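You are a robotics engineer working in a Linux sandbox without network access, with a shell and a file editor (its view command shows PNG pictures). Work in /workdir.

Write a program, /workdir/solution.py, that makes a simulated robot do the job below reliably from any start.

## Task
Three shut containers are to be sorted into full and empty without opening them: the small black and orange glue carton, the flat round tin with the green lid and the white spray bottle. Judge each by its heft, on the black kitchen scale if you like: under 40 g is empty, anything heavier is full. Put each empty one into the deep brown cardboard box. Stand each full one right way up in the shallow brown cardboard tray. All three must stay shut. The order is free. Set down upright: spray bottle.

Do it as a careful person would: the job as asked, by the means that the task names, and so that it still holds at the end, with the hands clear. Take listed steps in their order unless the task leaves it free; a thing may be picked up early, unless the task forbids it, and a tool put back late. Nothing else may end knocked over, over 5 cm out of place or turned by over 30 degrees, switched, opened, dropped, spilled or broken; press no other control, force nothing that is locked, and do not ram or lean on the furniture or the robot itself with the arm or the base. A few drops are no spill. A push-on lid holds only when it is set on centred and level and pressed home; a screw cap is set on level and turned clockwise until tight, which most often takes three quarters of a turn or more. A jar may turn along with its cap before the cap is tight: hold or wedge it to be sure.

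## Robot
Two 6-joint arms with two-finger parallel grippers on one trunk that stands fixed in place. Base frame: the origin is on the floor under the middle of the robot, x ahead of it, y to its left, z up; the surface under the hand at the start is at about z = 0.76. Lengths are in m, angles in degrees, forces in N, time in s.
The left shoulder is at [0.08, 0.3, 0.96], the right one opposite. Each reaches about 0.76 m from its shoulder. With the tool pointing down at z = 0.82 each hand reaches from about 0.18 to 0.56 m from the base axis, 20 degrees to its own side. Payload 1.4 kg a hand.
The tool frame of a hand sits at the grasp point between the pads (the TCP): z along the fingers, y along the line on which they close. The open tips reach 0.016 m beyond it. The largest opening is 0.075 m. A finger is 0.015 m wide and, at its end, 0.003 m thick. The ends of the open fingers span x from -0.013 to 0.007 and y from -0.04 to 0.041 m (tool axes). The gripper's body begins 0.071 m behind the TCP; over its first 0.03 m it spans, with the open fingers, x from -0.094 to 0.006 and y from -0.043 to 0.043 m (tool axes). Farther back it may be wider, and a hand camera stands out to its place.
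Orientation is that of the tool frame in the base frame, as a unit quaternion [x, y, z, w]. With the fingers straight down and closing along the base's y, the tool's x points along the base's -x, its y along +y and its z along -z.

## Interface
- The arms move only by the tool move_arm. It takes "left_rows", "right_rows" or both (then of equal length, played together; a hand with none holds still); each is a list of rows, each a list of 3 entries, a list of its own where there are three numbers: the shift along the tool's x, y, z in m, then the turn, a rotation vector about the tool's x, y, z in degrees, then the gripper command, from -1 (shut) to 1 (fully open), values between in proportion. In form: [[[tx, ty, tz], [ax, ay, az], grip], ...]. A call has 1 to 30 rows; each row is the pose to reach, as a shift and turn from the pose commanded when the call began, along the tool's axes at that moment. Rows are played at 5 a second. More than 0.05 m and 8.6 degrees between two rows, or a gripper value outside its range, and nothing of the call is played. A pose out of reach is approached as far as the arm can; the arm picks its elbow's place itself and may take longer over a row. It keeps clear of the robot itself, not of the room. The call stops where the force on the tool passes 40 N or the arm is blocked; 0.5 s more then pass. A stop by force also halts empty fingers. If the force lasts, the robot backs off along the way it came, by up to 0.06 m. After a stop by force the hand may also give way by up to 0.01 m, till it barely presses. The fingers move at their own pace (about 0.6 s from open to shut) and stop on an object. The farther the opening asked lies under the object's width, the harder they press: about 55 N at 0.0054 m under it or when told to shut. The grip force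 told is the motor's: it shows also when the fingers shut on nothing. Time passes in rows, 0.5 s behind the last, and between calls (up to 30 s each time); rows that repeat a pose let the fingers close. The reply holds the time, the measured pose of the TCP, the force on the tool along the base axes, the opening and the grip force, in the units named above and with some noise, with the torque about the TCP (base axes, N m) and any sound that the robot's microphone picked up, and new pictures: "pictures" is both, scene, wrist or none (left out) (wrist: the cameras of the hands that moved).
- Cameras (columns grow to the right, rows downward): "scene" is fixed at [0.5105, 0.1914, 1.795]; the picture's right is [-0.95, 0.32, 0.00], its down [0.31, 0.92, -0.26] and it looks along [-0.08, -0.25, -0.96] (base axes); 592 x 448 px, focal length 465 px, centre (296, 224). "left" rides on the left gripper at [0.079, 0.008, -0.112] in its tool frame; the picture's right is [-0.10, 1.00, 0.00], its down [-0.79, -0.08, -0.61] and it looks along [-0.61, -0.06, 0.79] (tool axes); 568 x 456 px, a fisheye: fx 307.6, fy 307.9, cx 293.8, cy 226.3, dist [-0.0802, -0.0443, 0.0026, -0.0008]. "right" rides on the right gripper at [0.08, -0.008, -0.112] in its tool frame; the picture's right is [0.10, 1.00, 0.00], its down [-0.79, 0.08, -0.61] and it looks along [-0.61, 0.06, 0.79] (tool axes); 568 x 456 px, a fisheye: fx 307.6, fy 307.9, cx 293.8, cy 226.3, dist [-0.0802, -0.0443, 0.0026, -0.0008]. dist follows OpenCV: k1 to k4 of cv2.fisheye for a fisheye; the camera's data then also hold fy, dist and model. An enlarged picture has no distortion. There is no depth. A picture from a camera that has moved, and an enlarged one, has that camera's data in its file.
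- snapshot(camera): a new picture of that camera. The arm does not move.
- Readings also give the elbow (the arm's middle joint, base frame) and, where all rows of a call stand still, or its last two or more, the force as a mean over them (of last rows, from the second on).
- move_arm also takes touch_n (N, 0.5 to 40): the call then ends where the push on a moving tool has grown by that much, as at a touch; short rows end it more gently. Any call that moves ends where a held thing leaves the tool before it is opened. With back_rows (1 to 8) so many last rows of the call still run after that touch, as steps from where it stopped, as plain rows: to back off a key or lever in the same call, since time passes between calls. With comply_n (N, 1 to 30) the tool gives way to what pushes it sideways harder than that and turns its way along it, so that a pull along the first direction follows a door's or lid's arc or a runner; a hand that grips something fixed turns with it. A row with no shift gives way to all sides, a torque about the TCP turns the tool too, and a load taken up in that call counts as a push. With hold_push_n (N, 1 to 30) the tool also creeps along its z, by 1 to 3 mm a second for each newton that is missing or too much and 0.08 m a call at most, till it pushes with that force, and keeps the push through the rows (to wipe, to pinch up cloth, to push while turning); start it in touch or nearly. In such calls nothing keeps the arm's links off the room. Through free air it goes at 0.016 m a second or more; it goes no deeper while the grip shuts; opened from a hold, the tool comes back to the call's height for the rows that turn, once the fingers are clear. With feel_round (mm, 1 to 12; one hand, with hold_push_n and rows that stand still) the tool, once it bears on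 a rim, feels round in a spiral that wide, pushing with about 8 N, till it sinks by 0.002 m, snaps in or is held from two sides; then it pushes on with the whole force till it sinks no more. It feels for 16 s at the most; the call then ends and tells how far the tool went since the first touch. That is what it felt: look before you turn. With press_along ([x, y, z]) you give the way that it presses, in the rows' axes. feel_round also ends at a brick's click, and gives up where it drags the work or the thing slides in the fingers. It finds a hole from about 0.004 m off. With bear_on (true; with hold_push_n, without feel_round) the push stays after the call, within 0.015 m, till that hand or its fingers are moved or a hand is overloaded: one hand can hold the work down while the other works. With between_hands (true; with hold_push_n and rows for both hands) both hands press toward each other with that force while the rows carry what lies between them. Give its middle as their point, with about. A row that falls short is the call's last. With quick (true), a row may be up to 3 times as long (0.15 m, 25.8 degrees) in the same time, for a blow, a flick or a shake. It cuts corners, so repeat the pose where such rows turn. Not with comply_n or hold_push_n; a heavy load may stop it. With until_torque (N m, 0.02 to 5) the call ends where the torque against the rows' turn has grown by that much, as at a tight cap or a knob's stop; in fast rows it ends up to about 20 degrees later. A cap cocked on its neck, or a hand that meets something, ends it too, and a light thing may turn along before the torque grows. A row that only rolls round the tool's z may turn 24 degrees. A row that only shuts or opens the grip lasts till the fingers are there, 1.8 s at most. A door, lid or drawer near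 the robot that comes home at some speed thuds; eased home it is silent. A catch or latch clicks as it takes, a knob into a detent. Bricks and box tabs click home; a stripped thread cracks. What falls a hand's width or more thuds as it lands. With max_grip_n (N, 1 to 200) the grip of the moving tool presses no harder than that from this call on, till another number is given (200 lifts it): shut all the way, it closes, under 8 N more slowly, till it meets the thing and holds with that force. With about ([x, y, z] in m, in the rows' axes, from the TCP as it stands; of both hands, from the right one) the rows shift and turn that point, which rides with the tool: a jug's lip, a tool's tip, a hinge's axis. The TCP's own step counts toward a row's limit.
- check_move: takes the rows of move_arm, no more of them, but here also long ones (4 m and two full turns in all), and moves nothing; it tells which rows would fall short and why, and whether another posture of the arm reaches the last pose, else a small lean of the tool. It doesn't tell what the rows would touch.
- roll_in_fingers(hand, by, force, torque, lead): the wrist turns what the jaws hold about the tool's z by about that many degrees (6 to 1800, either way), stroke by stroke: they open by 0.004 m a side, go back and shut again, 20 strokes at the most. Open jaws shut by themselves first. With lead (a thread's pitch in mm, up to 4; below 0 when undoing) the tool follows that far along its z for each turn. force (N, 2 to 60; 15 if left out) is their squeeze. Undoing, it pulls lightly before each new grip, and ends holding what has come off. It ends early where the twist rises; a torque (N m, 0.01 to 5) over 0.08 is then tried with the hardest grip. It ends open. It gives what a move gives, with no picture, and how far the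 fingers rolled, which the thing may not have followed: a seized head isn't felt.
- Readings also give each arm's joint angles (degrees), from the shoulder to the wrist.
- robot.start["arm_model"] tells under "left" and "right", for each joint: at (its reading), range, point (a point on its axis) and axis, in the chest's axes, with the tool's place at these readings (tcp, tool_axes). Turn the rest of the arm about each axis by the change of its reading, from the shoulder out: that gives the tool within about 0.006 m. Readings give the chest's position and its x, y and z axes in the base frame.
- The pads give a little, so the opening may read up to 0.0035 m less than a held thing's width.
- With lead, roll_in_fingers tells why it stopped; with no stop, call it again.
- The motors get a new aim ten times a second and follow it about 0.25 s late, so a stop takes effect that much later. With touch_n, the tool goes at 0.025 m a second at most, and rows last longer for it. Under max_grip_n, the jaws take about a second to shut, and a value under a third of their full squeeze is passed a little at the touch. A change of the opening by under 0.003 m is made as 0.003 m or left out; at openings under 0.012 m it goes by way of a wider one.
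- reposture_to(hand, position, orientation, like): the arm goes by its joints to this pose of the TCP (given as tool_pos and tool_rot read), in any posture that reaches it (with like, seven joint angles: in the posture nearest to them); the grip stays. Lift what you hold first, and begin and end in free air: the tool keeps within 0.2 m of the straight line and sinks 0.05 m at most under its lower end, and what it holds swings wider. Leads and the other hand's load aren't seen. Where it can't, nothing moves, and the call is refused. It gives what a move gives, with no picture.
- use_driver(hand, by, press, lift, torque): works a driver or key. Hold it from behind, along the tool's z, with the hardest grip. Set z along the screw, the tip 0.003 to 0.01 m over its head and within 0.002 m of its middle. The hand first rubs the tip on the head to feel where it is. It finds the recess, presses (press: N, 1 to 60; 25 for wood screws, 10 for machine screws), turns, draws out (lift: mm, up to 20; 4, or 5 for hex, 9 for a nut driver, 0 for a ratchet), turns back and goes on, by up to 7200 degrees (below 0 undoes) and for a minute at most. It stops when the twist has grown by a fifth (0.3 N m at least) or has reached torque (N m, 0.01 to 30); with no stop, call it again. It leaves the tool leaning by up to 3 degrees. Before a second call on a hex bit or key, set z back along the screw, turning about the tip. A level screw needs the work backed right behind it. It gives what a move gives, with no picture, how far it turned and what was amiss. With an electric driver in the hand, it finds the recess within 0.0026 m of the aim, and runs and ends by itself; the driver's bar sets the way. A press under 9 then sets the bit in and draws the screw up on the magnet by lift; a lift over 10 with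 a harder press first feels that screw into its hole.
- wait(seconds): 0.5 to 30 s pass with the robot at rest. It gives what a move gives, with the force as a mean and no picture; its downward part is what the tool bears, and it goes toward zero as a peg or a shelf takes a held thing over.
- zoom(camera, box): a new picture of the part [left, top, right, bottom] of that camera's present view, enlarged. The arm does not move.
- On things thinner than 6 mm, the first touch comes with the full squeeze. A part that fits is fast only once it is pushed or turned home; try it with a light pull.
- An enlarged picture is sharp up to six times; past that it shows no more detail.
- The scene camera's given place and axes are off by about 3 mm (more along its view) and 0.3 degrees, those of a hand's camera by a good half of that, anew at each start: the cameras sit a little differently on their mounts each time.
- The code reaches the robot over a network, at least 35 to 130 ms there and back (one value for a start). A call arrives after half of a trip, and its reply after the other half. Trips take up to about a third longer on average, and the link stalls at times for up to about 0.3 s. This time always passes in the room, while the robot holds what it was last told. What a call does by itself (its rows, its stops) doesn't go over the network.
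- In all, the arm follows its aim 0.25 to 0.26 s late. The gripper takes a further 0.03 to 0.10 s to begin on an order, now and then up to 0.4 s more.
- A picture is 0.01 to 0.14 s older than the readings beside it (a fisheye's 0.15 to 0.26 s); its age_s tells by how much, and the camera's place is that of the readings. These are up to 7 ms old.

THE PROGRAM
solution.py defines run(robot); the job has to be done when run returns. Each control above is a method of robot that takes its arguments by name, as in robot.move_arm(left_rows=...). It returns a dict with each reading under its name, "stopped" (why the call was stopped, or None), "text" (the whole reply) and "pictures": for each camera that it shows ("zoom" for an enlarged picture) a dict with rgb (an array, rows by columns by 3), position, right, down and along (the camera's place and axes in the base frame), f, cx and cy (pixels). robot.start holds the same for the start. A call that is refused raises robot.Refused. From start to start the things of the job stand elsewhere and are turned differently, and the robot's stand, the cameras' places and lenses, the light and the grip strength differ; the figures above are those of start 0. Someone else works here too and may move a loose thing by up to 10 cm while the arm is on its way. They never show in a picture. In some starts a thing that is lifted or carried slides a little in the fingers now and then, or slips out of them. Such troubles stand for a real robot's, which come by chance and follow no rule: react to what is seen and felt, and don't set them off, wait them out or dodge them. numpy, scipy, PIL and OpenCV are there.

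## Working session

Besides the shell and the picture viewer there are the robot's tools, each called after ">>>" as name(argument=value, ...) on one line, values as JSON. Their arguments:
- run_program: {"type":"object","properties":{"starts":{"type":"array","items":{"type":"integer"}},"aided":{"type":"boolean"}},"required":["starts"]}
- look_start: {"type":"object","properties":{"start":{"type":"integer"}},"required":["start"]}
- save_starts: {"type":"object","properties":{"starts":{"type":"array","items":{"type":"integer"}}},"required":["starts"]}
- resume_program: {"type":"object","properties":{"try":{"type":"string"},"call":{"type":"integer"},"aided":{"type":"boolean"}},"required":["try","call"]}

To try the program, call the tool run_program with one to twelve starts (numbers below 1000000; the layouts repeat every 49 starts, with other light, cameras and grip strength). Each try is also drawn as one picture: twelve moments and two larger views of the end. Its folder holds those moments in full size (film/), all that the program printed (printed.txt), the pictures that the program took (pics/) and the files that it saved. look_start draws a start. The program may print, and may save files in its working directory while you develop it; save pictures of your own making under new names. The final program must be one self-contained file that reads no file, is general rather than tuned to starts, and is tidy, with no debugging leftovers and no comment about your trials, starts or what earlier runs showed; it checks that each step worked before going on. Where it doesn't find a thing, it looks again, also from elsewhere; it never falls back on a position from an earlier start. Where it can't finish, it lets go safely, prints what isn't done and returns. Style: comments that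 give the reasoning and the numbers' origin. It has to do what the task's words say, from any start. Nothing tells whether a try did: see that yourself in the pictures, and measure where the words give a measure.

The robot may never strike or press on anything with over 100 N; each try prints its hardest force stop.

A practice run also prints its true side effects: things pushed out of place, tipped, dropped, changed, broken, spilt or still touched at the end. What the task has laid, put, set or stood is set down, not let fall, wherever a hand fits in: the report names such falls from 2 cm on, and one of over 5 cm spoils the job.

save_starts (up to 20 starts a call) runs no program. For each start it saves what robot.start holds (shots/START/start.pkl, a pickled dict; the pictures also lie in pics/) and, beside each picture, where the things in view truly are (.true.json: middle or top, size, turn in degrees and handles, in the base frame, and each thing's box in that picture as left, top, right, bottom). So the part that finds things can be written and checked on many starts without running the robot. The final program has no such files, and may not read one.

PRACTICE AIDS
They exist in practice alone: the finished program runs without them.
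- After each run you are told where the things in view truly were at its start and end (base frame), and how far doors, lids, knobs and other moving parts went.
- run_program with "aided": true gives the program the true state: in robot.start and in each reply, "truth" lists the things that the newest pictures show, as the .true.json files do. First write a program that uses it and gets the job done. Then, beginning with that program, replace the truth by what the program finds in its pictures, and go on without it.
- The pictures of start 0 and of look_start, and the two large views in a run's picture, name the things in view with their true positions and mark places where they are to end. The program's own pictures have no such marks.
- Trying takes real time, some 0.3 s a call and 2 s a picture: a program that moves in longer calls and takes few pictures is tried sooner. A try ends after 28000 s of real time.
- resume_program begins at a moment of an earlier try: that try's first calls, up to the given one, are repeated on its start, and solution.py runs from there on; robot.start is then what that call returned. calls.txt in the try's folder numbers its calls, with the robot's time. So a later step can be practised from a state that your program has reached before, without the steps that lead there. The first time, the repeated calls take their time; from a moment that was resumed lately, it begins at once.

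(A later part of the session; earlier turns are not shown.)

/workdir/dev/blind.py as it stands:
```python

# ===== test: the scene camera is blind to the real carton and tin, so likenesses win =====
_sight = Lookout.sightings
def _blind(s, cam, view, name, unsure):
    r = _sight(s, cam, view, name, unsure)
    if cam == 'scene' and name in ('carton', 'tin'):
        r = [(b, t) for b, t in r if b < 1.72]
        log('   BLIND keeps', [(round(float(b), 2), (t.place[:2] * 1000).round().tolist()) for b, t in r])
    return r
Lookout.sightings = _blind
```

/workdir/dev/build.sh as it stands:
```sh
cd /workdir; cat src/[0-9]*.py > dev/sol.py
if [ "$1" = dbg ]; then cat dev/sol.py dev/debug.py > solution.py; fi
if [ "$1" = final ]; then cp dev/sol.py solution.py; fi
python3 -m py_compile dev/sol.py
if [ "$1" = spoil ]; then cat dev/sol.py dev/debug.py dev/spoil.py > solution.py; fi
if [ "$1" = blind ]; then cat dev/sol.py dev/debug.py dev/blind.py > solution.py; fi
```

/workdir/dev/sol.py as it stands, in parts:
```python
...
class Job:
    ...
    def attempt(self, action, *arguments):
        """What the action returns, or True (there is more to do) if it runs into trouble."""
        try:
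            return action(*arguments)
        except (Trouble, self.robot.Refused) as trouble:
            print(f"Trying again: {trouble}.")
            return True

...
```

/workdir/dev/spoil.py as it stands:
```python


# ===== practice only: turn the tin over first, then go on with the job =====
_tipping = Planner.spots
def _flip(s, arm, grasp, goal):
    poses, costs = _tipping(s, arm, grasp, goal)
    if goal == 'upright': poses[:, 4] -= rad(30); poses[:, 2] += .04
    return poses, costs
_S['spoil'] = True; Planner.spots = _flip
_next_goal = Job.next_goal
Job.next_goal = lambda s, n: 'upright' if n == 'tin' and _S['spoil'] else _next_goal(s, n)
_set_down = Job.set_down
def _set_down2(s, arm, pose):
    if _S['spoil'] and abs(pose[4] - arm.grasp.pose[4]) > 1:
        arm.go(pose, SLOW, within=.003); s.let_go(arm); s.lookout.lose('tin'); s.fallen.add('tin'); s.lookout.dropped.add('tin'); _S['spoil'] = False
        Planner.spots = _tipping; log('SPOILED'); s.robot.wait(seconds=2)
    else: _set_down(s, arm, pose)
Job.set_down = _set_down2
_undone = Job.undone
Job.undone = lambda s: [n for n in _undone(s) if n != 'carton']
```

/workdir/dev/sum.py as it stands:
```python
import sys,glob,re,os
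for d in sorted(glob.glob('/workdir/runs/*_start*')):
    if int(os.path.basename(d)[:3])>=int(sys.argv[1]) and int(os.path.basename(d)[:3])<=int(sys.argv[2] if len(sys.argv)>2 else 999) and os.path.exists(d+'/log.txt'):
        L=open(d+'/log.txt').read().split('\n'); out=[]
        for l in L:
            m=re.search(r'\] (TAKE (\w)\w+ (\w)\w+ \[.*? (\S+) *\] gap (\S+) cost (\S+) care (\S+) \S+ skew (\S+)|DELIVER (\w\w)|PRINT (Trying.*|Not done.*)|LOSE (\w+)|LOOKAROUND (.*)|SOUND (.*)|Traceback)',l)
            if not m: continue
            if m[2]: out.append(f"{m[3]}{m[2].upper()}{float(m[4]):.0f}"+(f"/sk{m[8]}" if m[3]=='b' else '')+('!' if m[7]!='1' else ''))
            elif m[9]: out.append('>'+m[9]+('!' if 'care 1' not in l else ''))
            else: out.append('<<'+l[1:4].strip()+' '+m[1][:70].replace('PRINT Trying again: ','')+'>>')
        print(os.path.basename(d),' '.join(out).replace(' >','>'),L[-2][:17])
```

>>> run_program(starts=[133,134,121,124,128,116])

```text
start 133: the program ran to its end; ended at 563 s after 320 calls; force stops 0; side effects: none; picture: runs/039_start133/film.png
truly, at the start (base frame, m): glue box middle [0.356, -0.018, 0.773], turned 69.0 degrees; packing box middle [0.384, -0.244, 0.802], turned -88.0 degrees; needle tin middle [0.55, -0.1, 0.768], turned 90.0 degrees; carton lid top [0.457, 0.247, 0.764], turned 63.0 degrees; spray bottle middle [0.513, 0.024, 0.895], turned 45.0 degrees; box lid middle [0.457, 0.247, 0.772], turned 63.0 degrees; kitchen scale middle [0.48, -0.52, 0.769], turned -90.0 degrees; glue box flap middle [0.338, -0.066, 0.777], turned to 90.0 degrees (shut 90.0, open 0.0); tin lid middle [0.55, -0.1, 0.774], turned 90.0 degrees; mixing cup middle [0.65, 0.25, 0.781], turned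 90.0 degrees; kitchen scale tare button middle [0.394, -0.575, 0.779], slid to -0.0 (shut 0.0, open 0.002); slotted base middle [0.67, -0.36, 0.763], turned 94.0 degrees; spray bottle trigger middle [0.487, -0.001, 0.985], turned to -0.0 degrees (shut 0.0, open 20.0); glue cap middle [0.72, 0.306, 0.771], turned -144.0 degrees; napkin holder middle [0.715, -0.125, 0.797], turned 93.0 degrees; napkin holder middle [0.715, 0.125, 0.797], turned 88.0 degrees
truly, at the end (base frame, m): glue box middle [0.45, -0.288, 0.777], turned 91.0 degrees; packing box middle [0.451, -0.253, 0.802], turned -88.0 degrees; needle tin middle [0.424, 0.187, 0.771], turned 123.0 degrees; carton lid top [0.457, 0.247, 0.764], turned 63.0 degrees; spray bottle middle [0.478, 0.284, 0.899], turned 32.0 degrees
truly, parts that move: glue box flap turns from 90 (shut) to 0 (open) degrees: 90 at the start, 90 to 90 on the way, 90 at the end; kitchen scale tare button slides from 0 (shut) to 2 (open) mm: -0 at the start, -0 to -0 on the way, -0 at the end; spray bottle trigger turns from 0 (shut) to 20 (open) degrees: -0 at the start, -0 to -0 on the way, -0 at the end
calls 320 time 563.0 cpu 102

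start 134: the program ran to its end; ended at 506 s after 274 calls; force stops 0; side effects: none; picture: runs/039_start134/film.png
truly, at the start (base frame, m): glue box middle [0.376, 0.057, 0.773], turned -153.0 degrees; packing box middle [0.464, -0.249, 0.802], turned -39.0 degrees; needle tin middle [0.55, -0.05, 0.768], turned 90.0 degrees; carton lid top [0.428, 0.271, 0.764], turned -128.0 degrees; spray bottle middle [0.63, 0.062, 0.895], turned 177.0 degrees; box lid middle [0.428, 0.271, 0.772], turned -128.0 degrees; kitchen scale middle [0.48, -0.47, 0.769], turned -90.0 degrees; glue box flap middle [0.421, 0.08, 0.777], turned to 90.0 degrees (shut 90.0, open 0.0); kitchen scale tare button middle [0.394, -0.525, 0.779], slid to -0.0 (shut 0.0, open 0.002); mixing cup middle [0.65, 0.3, 0.781], turned 90.0 degrees; slotted base middle [0.67, -0.31, 0.763], turned 94.0 degrees; tin lid middle [0.55, -0.05, 0.774], turned 90.0 degrees; glue cap middle [0.72, 0.356, 0.771], turned -144.0 degrees; napkin holder middle [0.715, 0.175, 0.797], turned 88.0 degrees; spray bottle trigger middle [0.667, 0.06, 0.985], turned to -0.0 degrees (shut 0.0, open 20.0); engraved panel middle [0.708, -0.473, 0.761], turned 96.0 degrees
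truly, at the end (base frame, m): glue box middle [0.467, -0.254, 0.777], turned 141.0 degrees; packing box middle [0.464, -0.249, 0.802], turned -39.0 degrees; needle tin middle [0.381, 0.218, 0.771], turned 127.0 degrees; carton lid top [0.428, 0.271, 0.764], turned -129.0 degrees; spray bottle middle [0.461, 0.314, 0.899], turned -160.0 degrees
truly, parts that move: glue box flap turns from 90 (shut) to 0 (open) degrees: 90 at the start, 90 to 90 on the way, 90 at the end; kitchen scale tare button slides from 0 (shut) to 2 (open) mm: -0 at the start, -0 to -0 on the way, -0 at the end; spray bottle trigger turns from 0 (shut) to 20 (open) degrees: -0 at the start, -0 to -0 on the way, -0 at the end
calls 274 time 505.1 cpu 93

start 121: the program ran to its end; ended at 555 s after 315 calls; force stops 0; side effects: none; picture: runs/039_start121/film.png
truly, at the start (base frame, m): glue box middle [0.414, -0.053, 0.773], turned -16.0 degrees; packing box middle [0.453, -0.265, 0.802], turned 4.0 degrees; needle tin middle [0.55, -0.05, 0.768], turned 90.0 degrees; carton lid top [0.434, 0.234, 0.764], turned 94.0 degrees; spray bottle middle [0.573, 0.05, 0.895], turned 180.0 degrees; box lid middle [0.434, 0.234, 0.772], turned 94.0 degrees; kitchen scale middle [0.48, -0.47, 0.769], turned -90.0 degrees; kitchen scale tare button middle [0.394, -0.525, 0.779], slid to -0.0 (shut 0.0, open 0.002); mixing cup middle [0.65, 0.3, 0.781], turned 90.0 degrees; glue box flap middle [0.366, -0.039, 0.777], turned to 90.0 degrees (shut 90.0, open 0.0); slotted base middle [0.67, -0.31, 0.763], turned 94.0 degrees; tin lid middle [0.55, -0.05, 0.774], turned 90.0 degrees; spray bottle trigger middle [0.609, 0.05, 0.985], turned to -0.0 degrees (shut 0.0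, open 20.0); glue cap middle [0.72, 0.356, 0.771], turned -144.0 degrees; napkin holder middle [0.715, 0.175, 0.797], turned 88.0 degrees; engraved panel middle [0.708, -0.473, 0.761], turned 96.0 degrees
truly, at the end (base frame, m): glue box middle [0.469, -0.264, 0.777], turned 4.0 degrees; packing box middle [0.453, -0.265, 0.802], turned 4.0 degrees; needle tin middle [0.434, 0.16, 0.771], turned 140.0 degrees; carton lid top [0.434, 0.234, 0.764], turned 94.0 degrees; spray bottle middle [0.43, 0.279, 0.899], turned 139.0 degrees
truly, parts that move: kitchen scale tare button slides from 0 (shut) to 2 (open) mm: -0 at the start, -0 to -0 on the way, -0 at the end; glue box flap turns from 90 (shut) to 0 (open) degrees: 90 at the start, 90 to 90 on the way, 90 at the end; spray bottle trigger turns from 0 (shut) to 20 (open) degrees: -0 at the start, -0 to -0 on the way, -0 at the end
calls 315 time 554.2 cpu 120

start 124: the program ran to its end; ended at 607 s after 298 calls; force stops 0; side effects: none; picture: runs/039_start124/film.png
truly, at the start (base frame, m): glue box middle [0.493, 0.066, 0.773], turned -8.0 degrees; packing box middle [0.539, -0.289, 0.802], turned -158.0 degrees; needle tin middle [0.6, -0.1, 0.768], turned 90.0 degrees; carton lid top [0.56, 0.243, 0.764], turned -78.0 degrees; spray bottle middle [0.648, -0.003, 0.895], turned 2.0 degrees; box lid middle [0.56, 0.243, 0.772], turned -78.0 degrees; glue box flap middle [0.443, 0.073, 0.777], turned to 90.0 degrees (shut 90.0, open 0.0); kitchen scale middle [0.53, -0.52, 0.769], turned -90.0 degrees; kitchen scale tare button middle [0.444, -0.575, 0.779], slid to -0.0 (shut 0.0, open 0.002); tin lid middle [0.6, -0.1, 0.774], turned 90.0 degrees; mixing cup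 middle [0.7, 0.25, 0.781], turned 90.0 degrees; slotted base middle [0.72, -0.36, 0.763], turned 94.0 degrees; spray bottle trigger middle [0.611, -0.004, 0.985], turned to -0.0 degrees (shut 0.0, open 20.0); glue cap middle [0.77, 0.306, 0.771], turned -144.0 degrees; napkin holder middle [0.765, -0.125, 0.797], turned 93.0 degrees; napkin holder middle [0.765, 0.125, 0.797], turned 88.0 degrees
truly, at the end (base frame, m): glue box middle [0.508, -0.303, 0.777], turned 22.0 degrees; packing box middle [0.539, -0.289, 0.802], turned -158.0 degrees; needle tin middle [0.552, 0.293, 0.771], turned 132.0 degrees; carton lid top [0.561, 0.243, 0.764], turned -78.0 degrees; spray bottle middle [0.581, 0.185, 0.899], turned -34.0 degrees
truly, parts that move: glue box flap turns from 90 (shut) to 0 (open) degrees: 90 at the start, 89.9 to 90 on the way, 90 at the end; kitchen scale tare button slides from 0 (shut) to 2 (open) mm: -0 at the start, -0 to -0 on the way, -0 at the end; spray bottle trigger turns from 0 (shut) to 20 (open) degrees: -0 at the start, -0 to -0 on the way, -0 at the end
calls 298 time 606.6 cpu 108

start 128: the program ran to its end; ended at 518 s after 305 calls; force stops 0; side effects: none; picture: runs/039_start128/film.png
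truly, at the start (base frame, m): glue box middle [0.43, 0.016, 0.773], turned 53.0 degrees; packing box middle [0.446, -0.239, 0.802], turned 146.0 degrees; needle tin middle [0.55, -0.05, 0.768], turned 90.0 degrees; carton lid top [0.423, 0.296, 0.764], turned 27.0 degrees; spray bottle middle [0.619, 0.089, 0.895], turned -94.0 degrees; kitchen scale middle [0.48, -0.47, 0.769], turned -90.0 degrees; kitchen scale tare button middle [0.394, -0.525, 0.779], slid to -0.0 (shut 0.0, open 0.002); glue box flap middle [0.4, -0.025, 0.777], turned to 90.0 degrees (shut 90.0, open 0.0); slotted base middle [0.67, -0.31, 0.763], turned 94.0 degrees; tin lid middle [0.55, -0.05, 0.774], turned 90.0 degrees; box lid middle [0.423, 0.296, 0.772], turned 27.0 degrees; engraved panel middle [0.708, -0.473, 0.761], turned 96.0 degrees; spray bottle trigger middle [0.622, 0.126, 0.985], turned to -0.0 degrees (shut 0.0, open 20.0); napkin holder middle [0.715, -0.075, 0.797], turned 93.0 degrees; plain panel middle [0.698, -0.597, 0.761], turned 85.0 degrees
truly, at the end (base frame, m): glue box middle [0.439, -0.237, 0.777], turned -34.0 degrees; packing box middle [0.446, -0.239, 0.802], turned 146.0 degrees; carton lid top [0.423, 0.296, 0.764], turned 27.0 degrees; spray bottle middle [0.464, 0.317, 0.899], turned -106.0 degrees
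truly, parts that move: kitchen scale tare button slides from 0 (shut) to 2 (open) mm: -0 at the start, -0 to -0 on the way, -0 at the end; glue box flap turns from 90 (shut) to 0 (open) degrees: 90 at the start, 90 to 90 on the way, 90 at the end; spray bottle trigger turns from 0 (shut) to 20 (open) degrees: -0 at the start, -0 to -0 on the way, -0 at the end
calls 305 time 516.5 cpu 101

start 116: the program ran to its end; ended at 672 s after 381 calls; force stops 0; side effects: none; picture: runs/039_start116/film.png
truly, at the start (base frame, m): glue box middle [0.366, -0.045, 0.773], turned -39.0 degrees; packing box middle [0.421, -0.254, 0.802], turned 166.0 degrees; needle tin middle [0.55, -0.1, 0.768], turned 90.0 degrees; carton lid top [0.467, 0.253, 0.764], turned 126.0 degrees; spray bottle middle [0.594, 0.028, 0.895], turned 171.0 degrees; box lid middle [0.467, 0.253, 0.772], turned 126.0 degrees; kitchen scale middle [0.48, -0.52, 0.769], turned -90.0 degrees; tin lid middle [0.55, -0.1, 0.774], turned 90.0 degrees; mixing cup middle [0.65, 0.25, 0.781], turned 90.0 degrees; kitchen scale tare button middle [0.394, -0.575, 0.779], slid to -0.0 (shut 0.0, open 0.002); slotted base middle [0.67, -0.36, 0.763], turned 94.0 degrees; glue box flap middle [0.326, -0.014, 0.777], turned to 90.0 degrees (shut 90.0, open 0.0); glue cap middle [0.72, 0.306, 0.771], turned -144.0 degrees; napkin holder middle [0.715, 0.125, 0.797], turned 88.0 degrees; napkin holder middle [0.715, -0.125, 0.797], turned 93.0 degrees; spray bottle trigger middle [0.631, 0.022, 0.985], turned to -0.0 degrees (shut 0.0, open 20.0)
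truly, at the end (base frame, m): glue box middle [0.414, -0.254, 0.777], turned -14.0 degrees; packing box middle [0.421, -0.254, 0.802], turned 166.0 degrees; needle tin middle [0.5, 0.195, 0.771], turned 126.0 degrees; carton lid top [0.468, 0.253, 0.764], turned 126.0 degrees; spray bottle middle [0.433, 0.293, 0.899], turned 170.0 degrees
truly, parts that move: kitchen scale tare button slides from 0 (shut) to 2 (open) mm: -0 at the start, -0 to -0 on the way, -0 at the end; glue box flap turns from 90 (shut) to 0 (open) degrees: 90 at the start, 90 to 90 on the way, 90 at the end; spray bottle trigger turns from 0 (shut) to 20 (open) degrees: -0 at the start, -0 to -0 on the way, -0 at the end
calls 381 time 670.7 cpu 143
```

```bash
cd /workdir; for d in runs/039_*; do echo "== $d"; grep -h "CONFIRM\|LOOKAROUND\|PRINT\|TAKE\|Error" $d/log.txt | sed -E 's/^\[ *([0-9]+)[^]]*\]/\1/; s/TAKE (left|right) (\w+).*/T-\2/; s/PRINT //; s/Trying again: //; s/ +/ /g' | cut -c1-60 | tr '\n' ';'; echo; done
```

```text
== runs/039_start116
41 LOOKAROUND ['tin'];49 CONFIRM carton[ 530.4 -305.3 760. ]@76;53 the carton isn't where it seemed to be.;60 CONFIRM carton[701.8 16.2 760. ]@172;63 the carton isn't where it seemed to be.;70 CONFIRM carton[ 530.1 -283.6 764. ]@-101;72 the carton isn't where it seemed to be.;78 CONFIRM carton[701.8 16.5 760. ]@170;81 the carton isn't where it seemed to be.;87 LOOKAROUND ['carton'];91 CONFIRM carton[368.3 -47.6 760. ]@-39;95 T-carton;100 the carton has been moved.;107 T-carton;136 the carton isn't where it seemed to be.;142 CONFIRM carton[ 469.5 -572.1 778. ]@-104;146 T-carton;171 The carton weighs 6 g.;176 T-carton;208 T-tin;234 The tin weighs 57 g.;238 T-tin;266 CONFIRM carton[ 530. -307.2 760. ]@76;270 the carton isn't where it seemed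 to be.;274 LOOKAROUND ['carton'];278 T-tin;305 T-bottle;322 The bottle weighs about 788 g.;381 All three are sorted.;
== runs/039_start121
43 LOOKAROUND ['tin'];47 CONFIRM carton[695.9 16. 760. ]@-2;49 the carton isn't where it seemed to be.;55 CONFIRM carton[787.4 24.3 760. ]@86;55 the carton isn't where it seemed to be.;59 CONFIRM carton[787.3 23.9 760. ]@86;59 the carton isn't where it seemed to be.;63 LOOKAROUND ['tin'];67 CONFIRM carton[ 577.8 -289. 760. ]@95;69 the carton isn't where it seemed to be.;75 LOOKAROUND ['tin'];79 CONFIRM carton[695.9 16.2 760. ]@-2;81 the carton isn't where it seemed to be.;86 LOOKAROUND ['carton'];90 CONFIRM carton[425.8 -51.5 760. ]@-16;94 T-carton;121 The carton weighs 6 g.;127 T-carton;129 the carton isn't where it seemed to be.;135 CONFIRM carton[ 542. -441.8 778. ]@114;139 the carton isn't where it seemed to be.;145 CONFIRM carton[ 541.9 -441.7 778. ]@114;153 T-carton;183 T-bottle;200 The bottle weighs about 788 g.;253 T-tin;280 The tin weighs 57 g.;285 T-tin;315 All three are sorted.;
== runs/039_start124
40 LOOKAROUND ['tin'];46 CONFIRM carton[752.7 -43.3 760. ]@178;48 the carton isn't where it seemed to be.;54 CONFIRM carton[752.2 -43.2 760. ]@178;56 the carton isn't where it seemed to be.;61 CONFIRM carton[494.3 65.3 760. ]@172;65 T-carton;78 the carton has slipped out.;86 LOOKAROUND ['carton'];90 CONFIRM carton[463.5 68.8 760. ]@-16;94 T-carton;125 The carton weighs 6 g.;130 T-carton;155 T-tin;183 The tin weighs 57 g.;187 T-tin;213 T-tin;236 T-bottle;254 The bottle weighs about 780 g.;298 All three are sorted.;
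== runs/039_start128
38 LOOKAROUND ['tin'];46 CONFIRM carton[707.2 34.9 760. ]@84;48 the carton isn't where it seemed to be.;54 CONFIRM carton[707.3 35. 760. ]@85;56 the carton isn't where it seemed to be.;61 LOOKAROUND ['carton'];65 CONFIRM carton[437.5 19.5 760. ]@52;69 T-carton;96 The carton weighs 6 g.;101 T-carton;131 the things keep moving.;161 T-tin;187 The tin weighs 57 g.;191 T-tin;227 LOOKAROUND ['tin'];231 T-bottle;250 The bottle weighs about 875 g.;305 All three are sorted.;
== runs/039_start133
48 LOOKAROUND ['tin'];70 CONFIRM carton[ 521.1 -320.9 760. ]@92;74 the carton isn't where it seemed to be.;79 CONFIRM carton[352. -26.5 760. ]@68;83 T-carton;109 The carton weighs 6 g.;115 T-carton;142 T-bottle;160 The bottle weighs about 777 g.;166 the bottle has slipped out.;173 T-bottle;192 the bottle has slipped out.;199 T-bottle;265 T-tin;291 The tin weighs 57 g.;294 T-tin;320 All three are sorted.;
== runs/039_start134
41 LOOKAROUND ['scale', 'tin'];47 CONFIRM carton[756.5 158. 760. ]@178;49 the carton isn't where it seemed to be.;55 CONFIRM carton[774.1 157.7 760. ]@179;57 the carton isn't where it seemed to be.;63 LOOKAROUND ['carton'];67 CONFIRM carton[375.6 51.4 760. ]@-154;71 T-carton;74 the carton isn't where it seemed to be.;80 LOOKAROUND ['carton'];88 CONFIRM carton[456.1 50.4 760. ]@-148;92 T-carton;119 The carton weighs 6 g.;123 T-carton;149 T-tin;174 The tin weighs 57 g.;177 T-tin;205 T-bottle;223 The bottle weighs about 790 g.;274 All three are sorted.;
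```

```bash
cd /workdir; awk '/^\[1(1[0-9]|2[0-9]|3[0-9]) /' runs/039_start128/log.txt | grep -v " go \|BLIND" | cut -c1-190; echo; awk '/^\[( 5[0-9]| 6[0-5]|13[5-9]|14[0-9]) /' runs/039_start121/log.txt | grep -v " go \|BLIND\|sightings" | cut -c1-210
```

```text
[110 249.5 c 62] DELIVER box [ 442.9 -240.9  787.2  -33.9   10.2] height 108 care 1 bottle
[113 254.3 c 62]    sightings scene tin [(2.0, [552.0, -57.0])]
[113 254.3 c 62] survey tray:0.95/1.00 box:0.94/0.67 scale:0.81/0.19 bottle:0.88/1.00 tin:0.30/1.00 carton:0.80/0.41
[113 254.3 c 62]       carton[ 445.7 -246.1  870.5]@-34
[114 254.3 c 64] look right box dpose [ 1.   2.  -0.9 -0.3  0.3] dthing [-6.6  8.5] box:0.94/0.53 scale:0.70/0.69 tin:0.48/1.00 carton:0.44/0.63 box[ 442.  -236.3  760. ]@146
[114 254.3 c 64] DELIVER box [ 436.3 -232.4  787.2  -34.2   10.2] height 52 care 1 bottle
[119 258.5 c 64]    sightings scene box [(1.59, [449.0, -245.0]), (1.37, [429.0, -232.0])]
[120 258.5 c 64]    sightings scene tin [(2.0, [552.0, -56.0])]
[120 258.5 c 64] survey tray:0.95/1.00 box:0.94/0.53 scale:0.75/0.25 bottle:0.90/1.00 tin:0.30/1.00 carton:0.52/0.37
[120 258.5 c 64]       box[ 448.7 -245.1  760. ]@146
[120 258.5 c 64]       carton[ 442.5 -236.1  815.3]@-34
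[121 258.5 c 66] look right box dpose [-0.9 -0.7  0.1 -0.1  0.1] dthing [1.8 3.1] box:0.96/0.46 scale:0.66/0.65 tin:0.81/1.00 carton:0.99/0.58 box[ 450.5 -242.1  760. ]@146
[121 258.5 c 66] DELIVER box [ 444.8 -238.2  787.2  -34.1   10.2] height 52 care 1 bottle
[124 262.8 c 66]    sightings scene box [(1.6, [448.0, -244.0])]
[125 262.8 c 66]    sightings scene tin [(2.0, [552.0, -57.0])]
[125 262.8 c 66] survey tray:0.97/1.00 box:0.98/0.56 scale:0.62/0.23 bottle:0.89/1.00 tin:0.30/1.00 carton:0.72/0.35
[125 262.8 c 66]       box[ 447.6 -244.4  760. ]@146
[125 262.8 c 66]       carton[ 449.1 -242.2  815.8]@-34
[126 262.8 c 68] look right box dpose [ 0.1  0.5  0.5  0.1 -0. ] dthing [-11.9  10.8] box:0.99/0.42 scale:0.87/0.65 tin:0.56/1.00 carton:0.78/0.62 box[ 435.8 -233.6  760. ]@145
[126 262.8 c 68] DELIVER box [ 430.1 -229.7  787.2  -34.6   10.2] height 52 care 1 bottle
[129 266.7 c 68]    sightings scene box [(1.22, [464.0, -222.0])]
[130 266.7 c 68]    sightings scene tin [(2.0, [552.0, -56.0])]
[130 266.7 c 68] survey tray:0.97/1.00 box:0.61/0.62 scale:0.78/0.28 bottle:0.90/1.00 tin:0.30/1.00 carton:0.53/0.35
[130 266.7 c 68]       box[ 463.7 -222.5  760. ]@146
[130 266.7 c 68]       carton[ 435.6 -233.5  814.8]@-35
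[131 266.7 c 69] look right box dpose [-0.9 -0.1  0.3 -0.1  0.3] dthing [0.1 3.1] box:0.65/0.49 scale:0.67/0.64 tin:0.82/1.00 carton:0.94/0.58 box[ 463.8 -219.4  760. ]@146
[131 266.7 c 69] PRINT Trying again: the things keep moving.
[131 266.7 c 69] DELIVER box [ 458.1 -215.6  787.2  -34.1   10.2] height 76 care 1 bottle
[136 271.1 c 70]    sightings scene box [(1.66, [449.0, -245.0]), (1.3, [385.0, -213.0]), (1.42, [429.0, -232.0])]
[137 271.1 c 70]    sightings scene tin [(2.0, [552.0, -57.0])]
[137 271.1 c 70] survey tray:0.96/1.00 box:0.93/0.63 scale:0.59/0.19 bottle:0.90/1.00 tin:0.33/1.00 carton:0.69/0.32
[137 271.1 c 70]       box[ 448.8 -244.9  760. ]@146
[137 271.1 c 70]       carton[ 462.3 -219.5  839.8]@-34
[138 271.1 c 72] look right box dpose [ 1.4  0.2 -0.9 -0.  -0.1] dthing [5.3 1.4] box:0.91/0.41 scale:0.77/0.65 tin:0.54/1.00 carton:0.54/0.62 box[ 454.1 -243.6  760. ]@146
[138 271.1 c 72] DELIVER box [ 448.4 -239.7  787.2  -34.3   10.2] height 76 care 1 bottle

[ 54 107.2 c 35] LOSE carton
[ 55 107.2 c 35] survey tray:0.98/1.00 box:0.95/1.00 scale:0.78/1.00 bottle:0.79/1.00 tin:0.20/1.00 carton:0.57/1.00
[ 55 107.2 c 35]       tin[558.7 -44.7 760. ]@0
[ 55 107.2 c 35]       carton[787.4  24.3 760. ]@86
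[ 55 107.2 c 35] CONFIRM carton[787.4  24.3 760. ]@86
[ 55 107.2 c 35] LOSE carton
[ 55 107.2 c 35] PRINT Trying again: the carton isn't where it seemed to be.
[ 58 107.2 c 37] LOSE carton
[ 59 107.2 c 37] survey tray:0.96/1.00 box:0.95/1.00 scale:0.78/1.00 bottle:0.80/1.00 tin:0.25/1.00 carton:0.55/1.00
[ 59 107.2 c 37]       carton[787.3  23.9 760. ]@86
[ 59 107.2 c 37] CONFIRM carton[787.3  23.9 760. ]@86
[ 59 107.2 c 37] LOSE carton
[ 59 107.2 c 37] PRINT Trying again: the carton isn't where it seemed to be.
[ 60 107.2 c 37] LOSE tin
[ 62 107.2 c 39] LOSE carton
[ 63 107.2 c 39] survey tray:0.98/1.00 box:0.95/0.93 scale:0.76/1.00 bottle:0.81/1.00 carton:0.52/0.12
[ 63 107.2 c 39]       carton[ 577.8 -289.   760. ]@95
[ 63 107.2 c 39] LOOKAROUND ['tin']
[ 65 118.0 c 42] look right None dpose [-0.2  1.8 -0.2 -0.6  0.4] dthing None tray:0.68/0.67 box:0.57/0.89 scale:0.39/0.93 bottle:0.59/0.93 carton:0.19/0.19 
[ 65 118.0 c 42] LOSE tin
[135 268.8 c 74] survey tray:0.97/1.00 box:0.97/1.00 scale:0.77/1.00 bottle:0.79/1.00 tin:0.23/1.00 carton:0.70/1.00
[135 268.8 c 74]       carton[ 542.  -441.8  778. ]@114
[135 268.8 c 74] CONFIRM carton[ 542.  -441.8  778. ]@114
[137 274.4 c 75] look right carton dpose [ 0.4 -2.3  0.5 -0.2  0.6] dthing [-8.8  2.1] box:0.65/0.57 scale:0.76/0.69 tin:0.75/0.36 carton:0.62/1.00 carton[ 533.2 -439.8  778. ]@114
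[139 278.8 c 78] LOSE carton
[139 278.8 c 78] PRINT Trying again: the carton isn't where it seemed to be.
[144 286.4 c 80] LOSE carton
[145 286.4 c 80] survey tray:0.98/1.00 box:0.95/1.00 scale:0.77/1.00 bottle:0.80/1.00 tin:0.26/1.00 carton:0.71/1.00
[145 286.4 c 80]       carton[ 541.9 -441.7  778. ]@114
[145 286.4 c 80] CONFIRM carton[ 541.9 -441.7  778. ]@114
[147 292.0 c 81] look right carton dpose [-2.  -0.6  0.1 -0.3  0.1] dthing [-4.5 -4. ] box:0.79/0.58 scale:0.62/0.73 tin:0.91/0.39 carton:0.58/1.00 carton[ 537.4 -445.7  778. ]@113
[149 296.4 c 84] look right carton dpose [ 1.6  0.6 -0.7  0.3  0.1] dthing [-4.3 -1.1] tray:0.76/1.00 box:0.75/0.83 scale:0.63/0.70 bottle:0.73/0.88 tin:0.67/0.97 carton:0.50/1.00 carton[ 533.1 -446.8  778. ]@1
```

```bash
cd /workdir; sed -i "s/|LOSE (\\\\w+)|/|LOSE (\\\\w+)|CONFIRM \\\\w+|/" dev/sum.py; grep -c CONFIRM dev/sum.py; sh dev/build.sh dbg
```

```text
1
```

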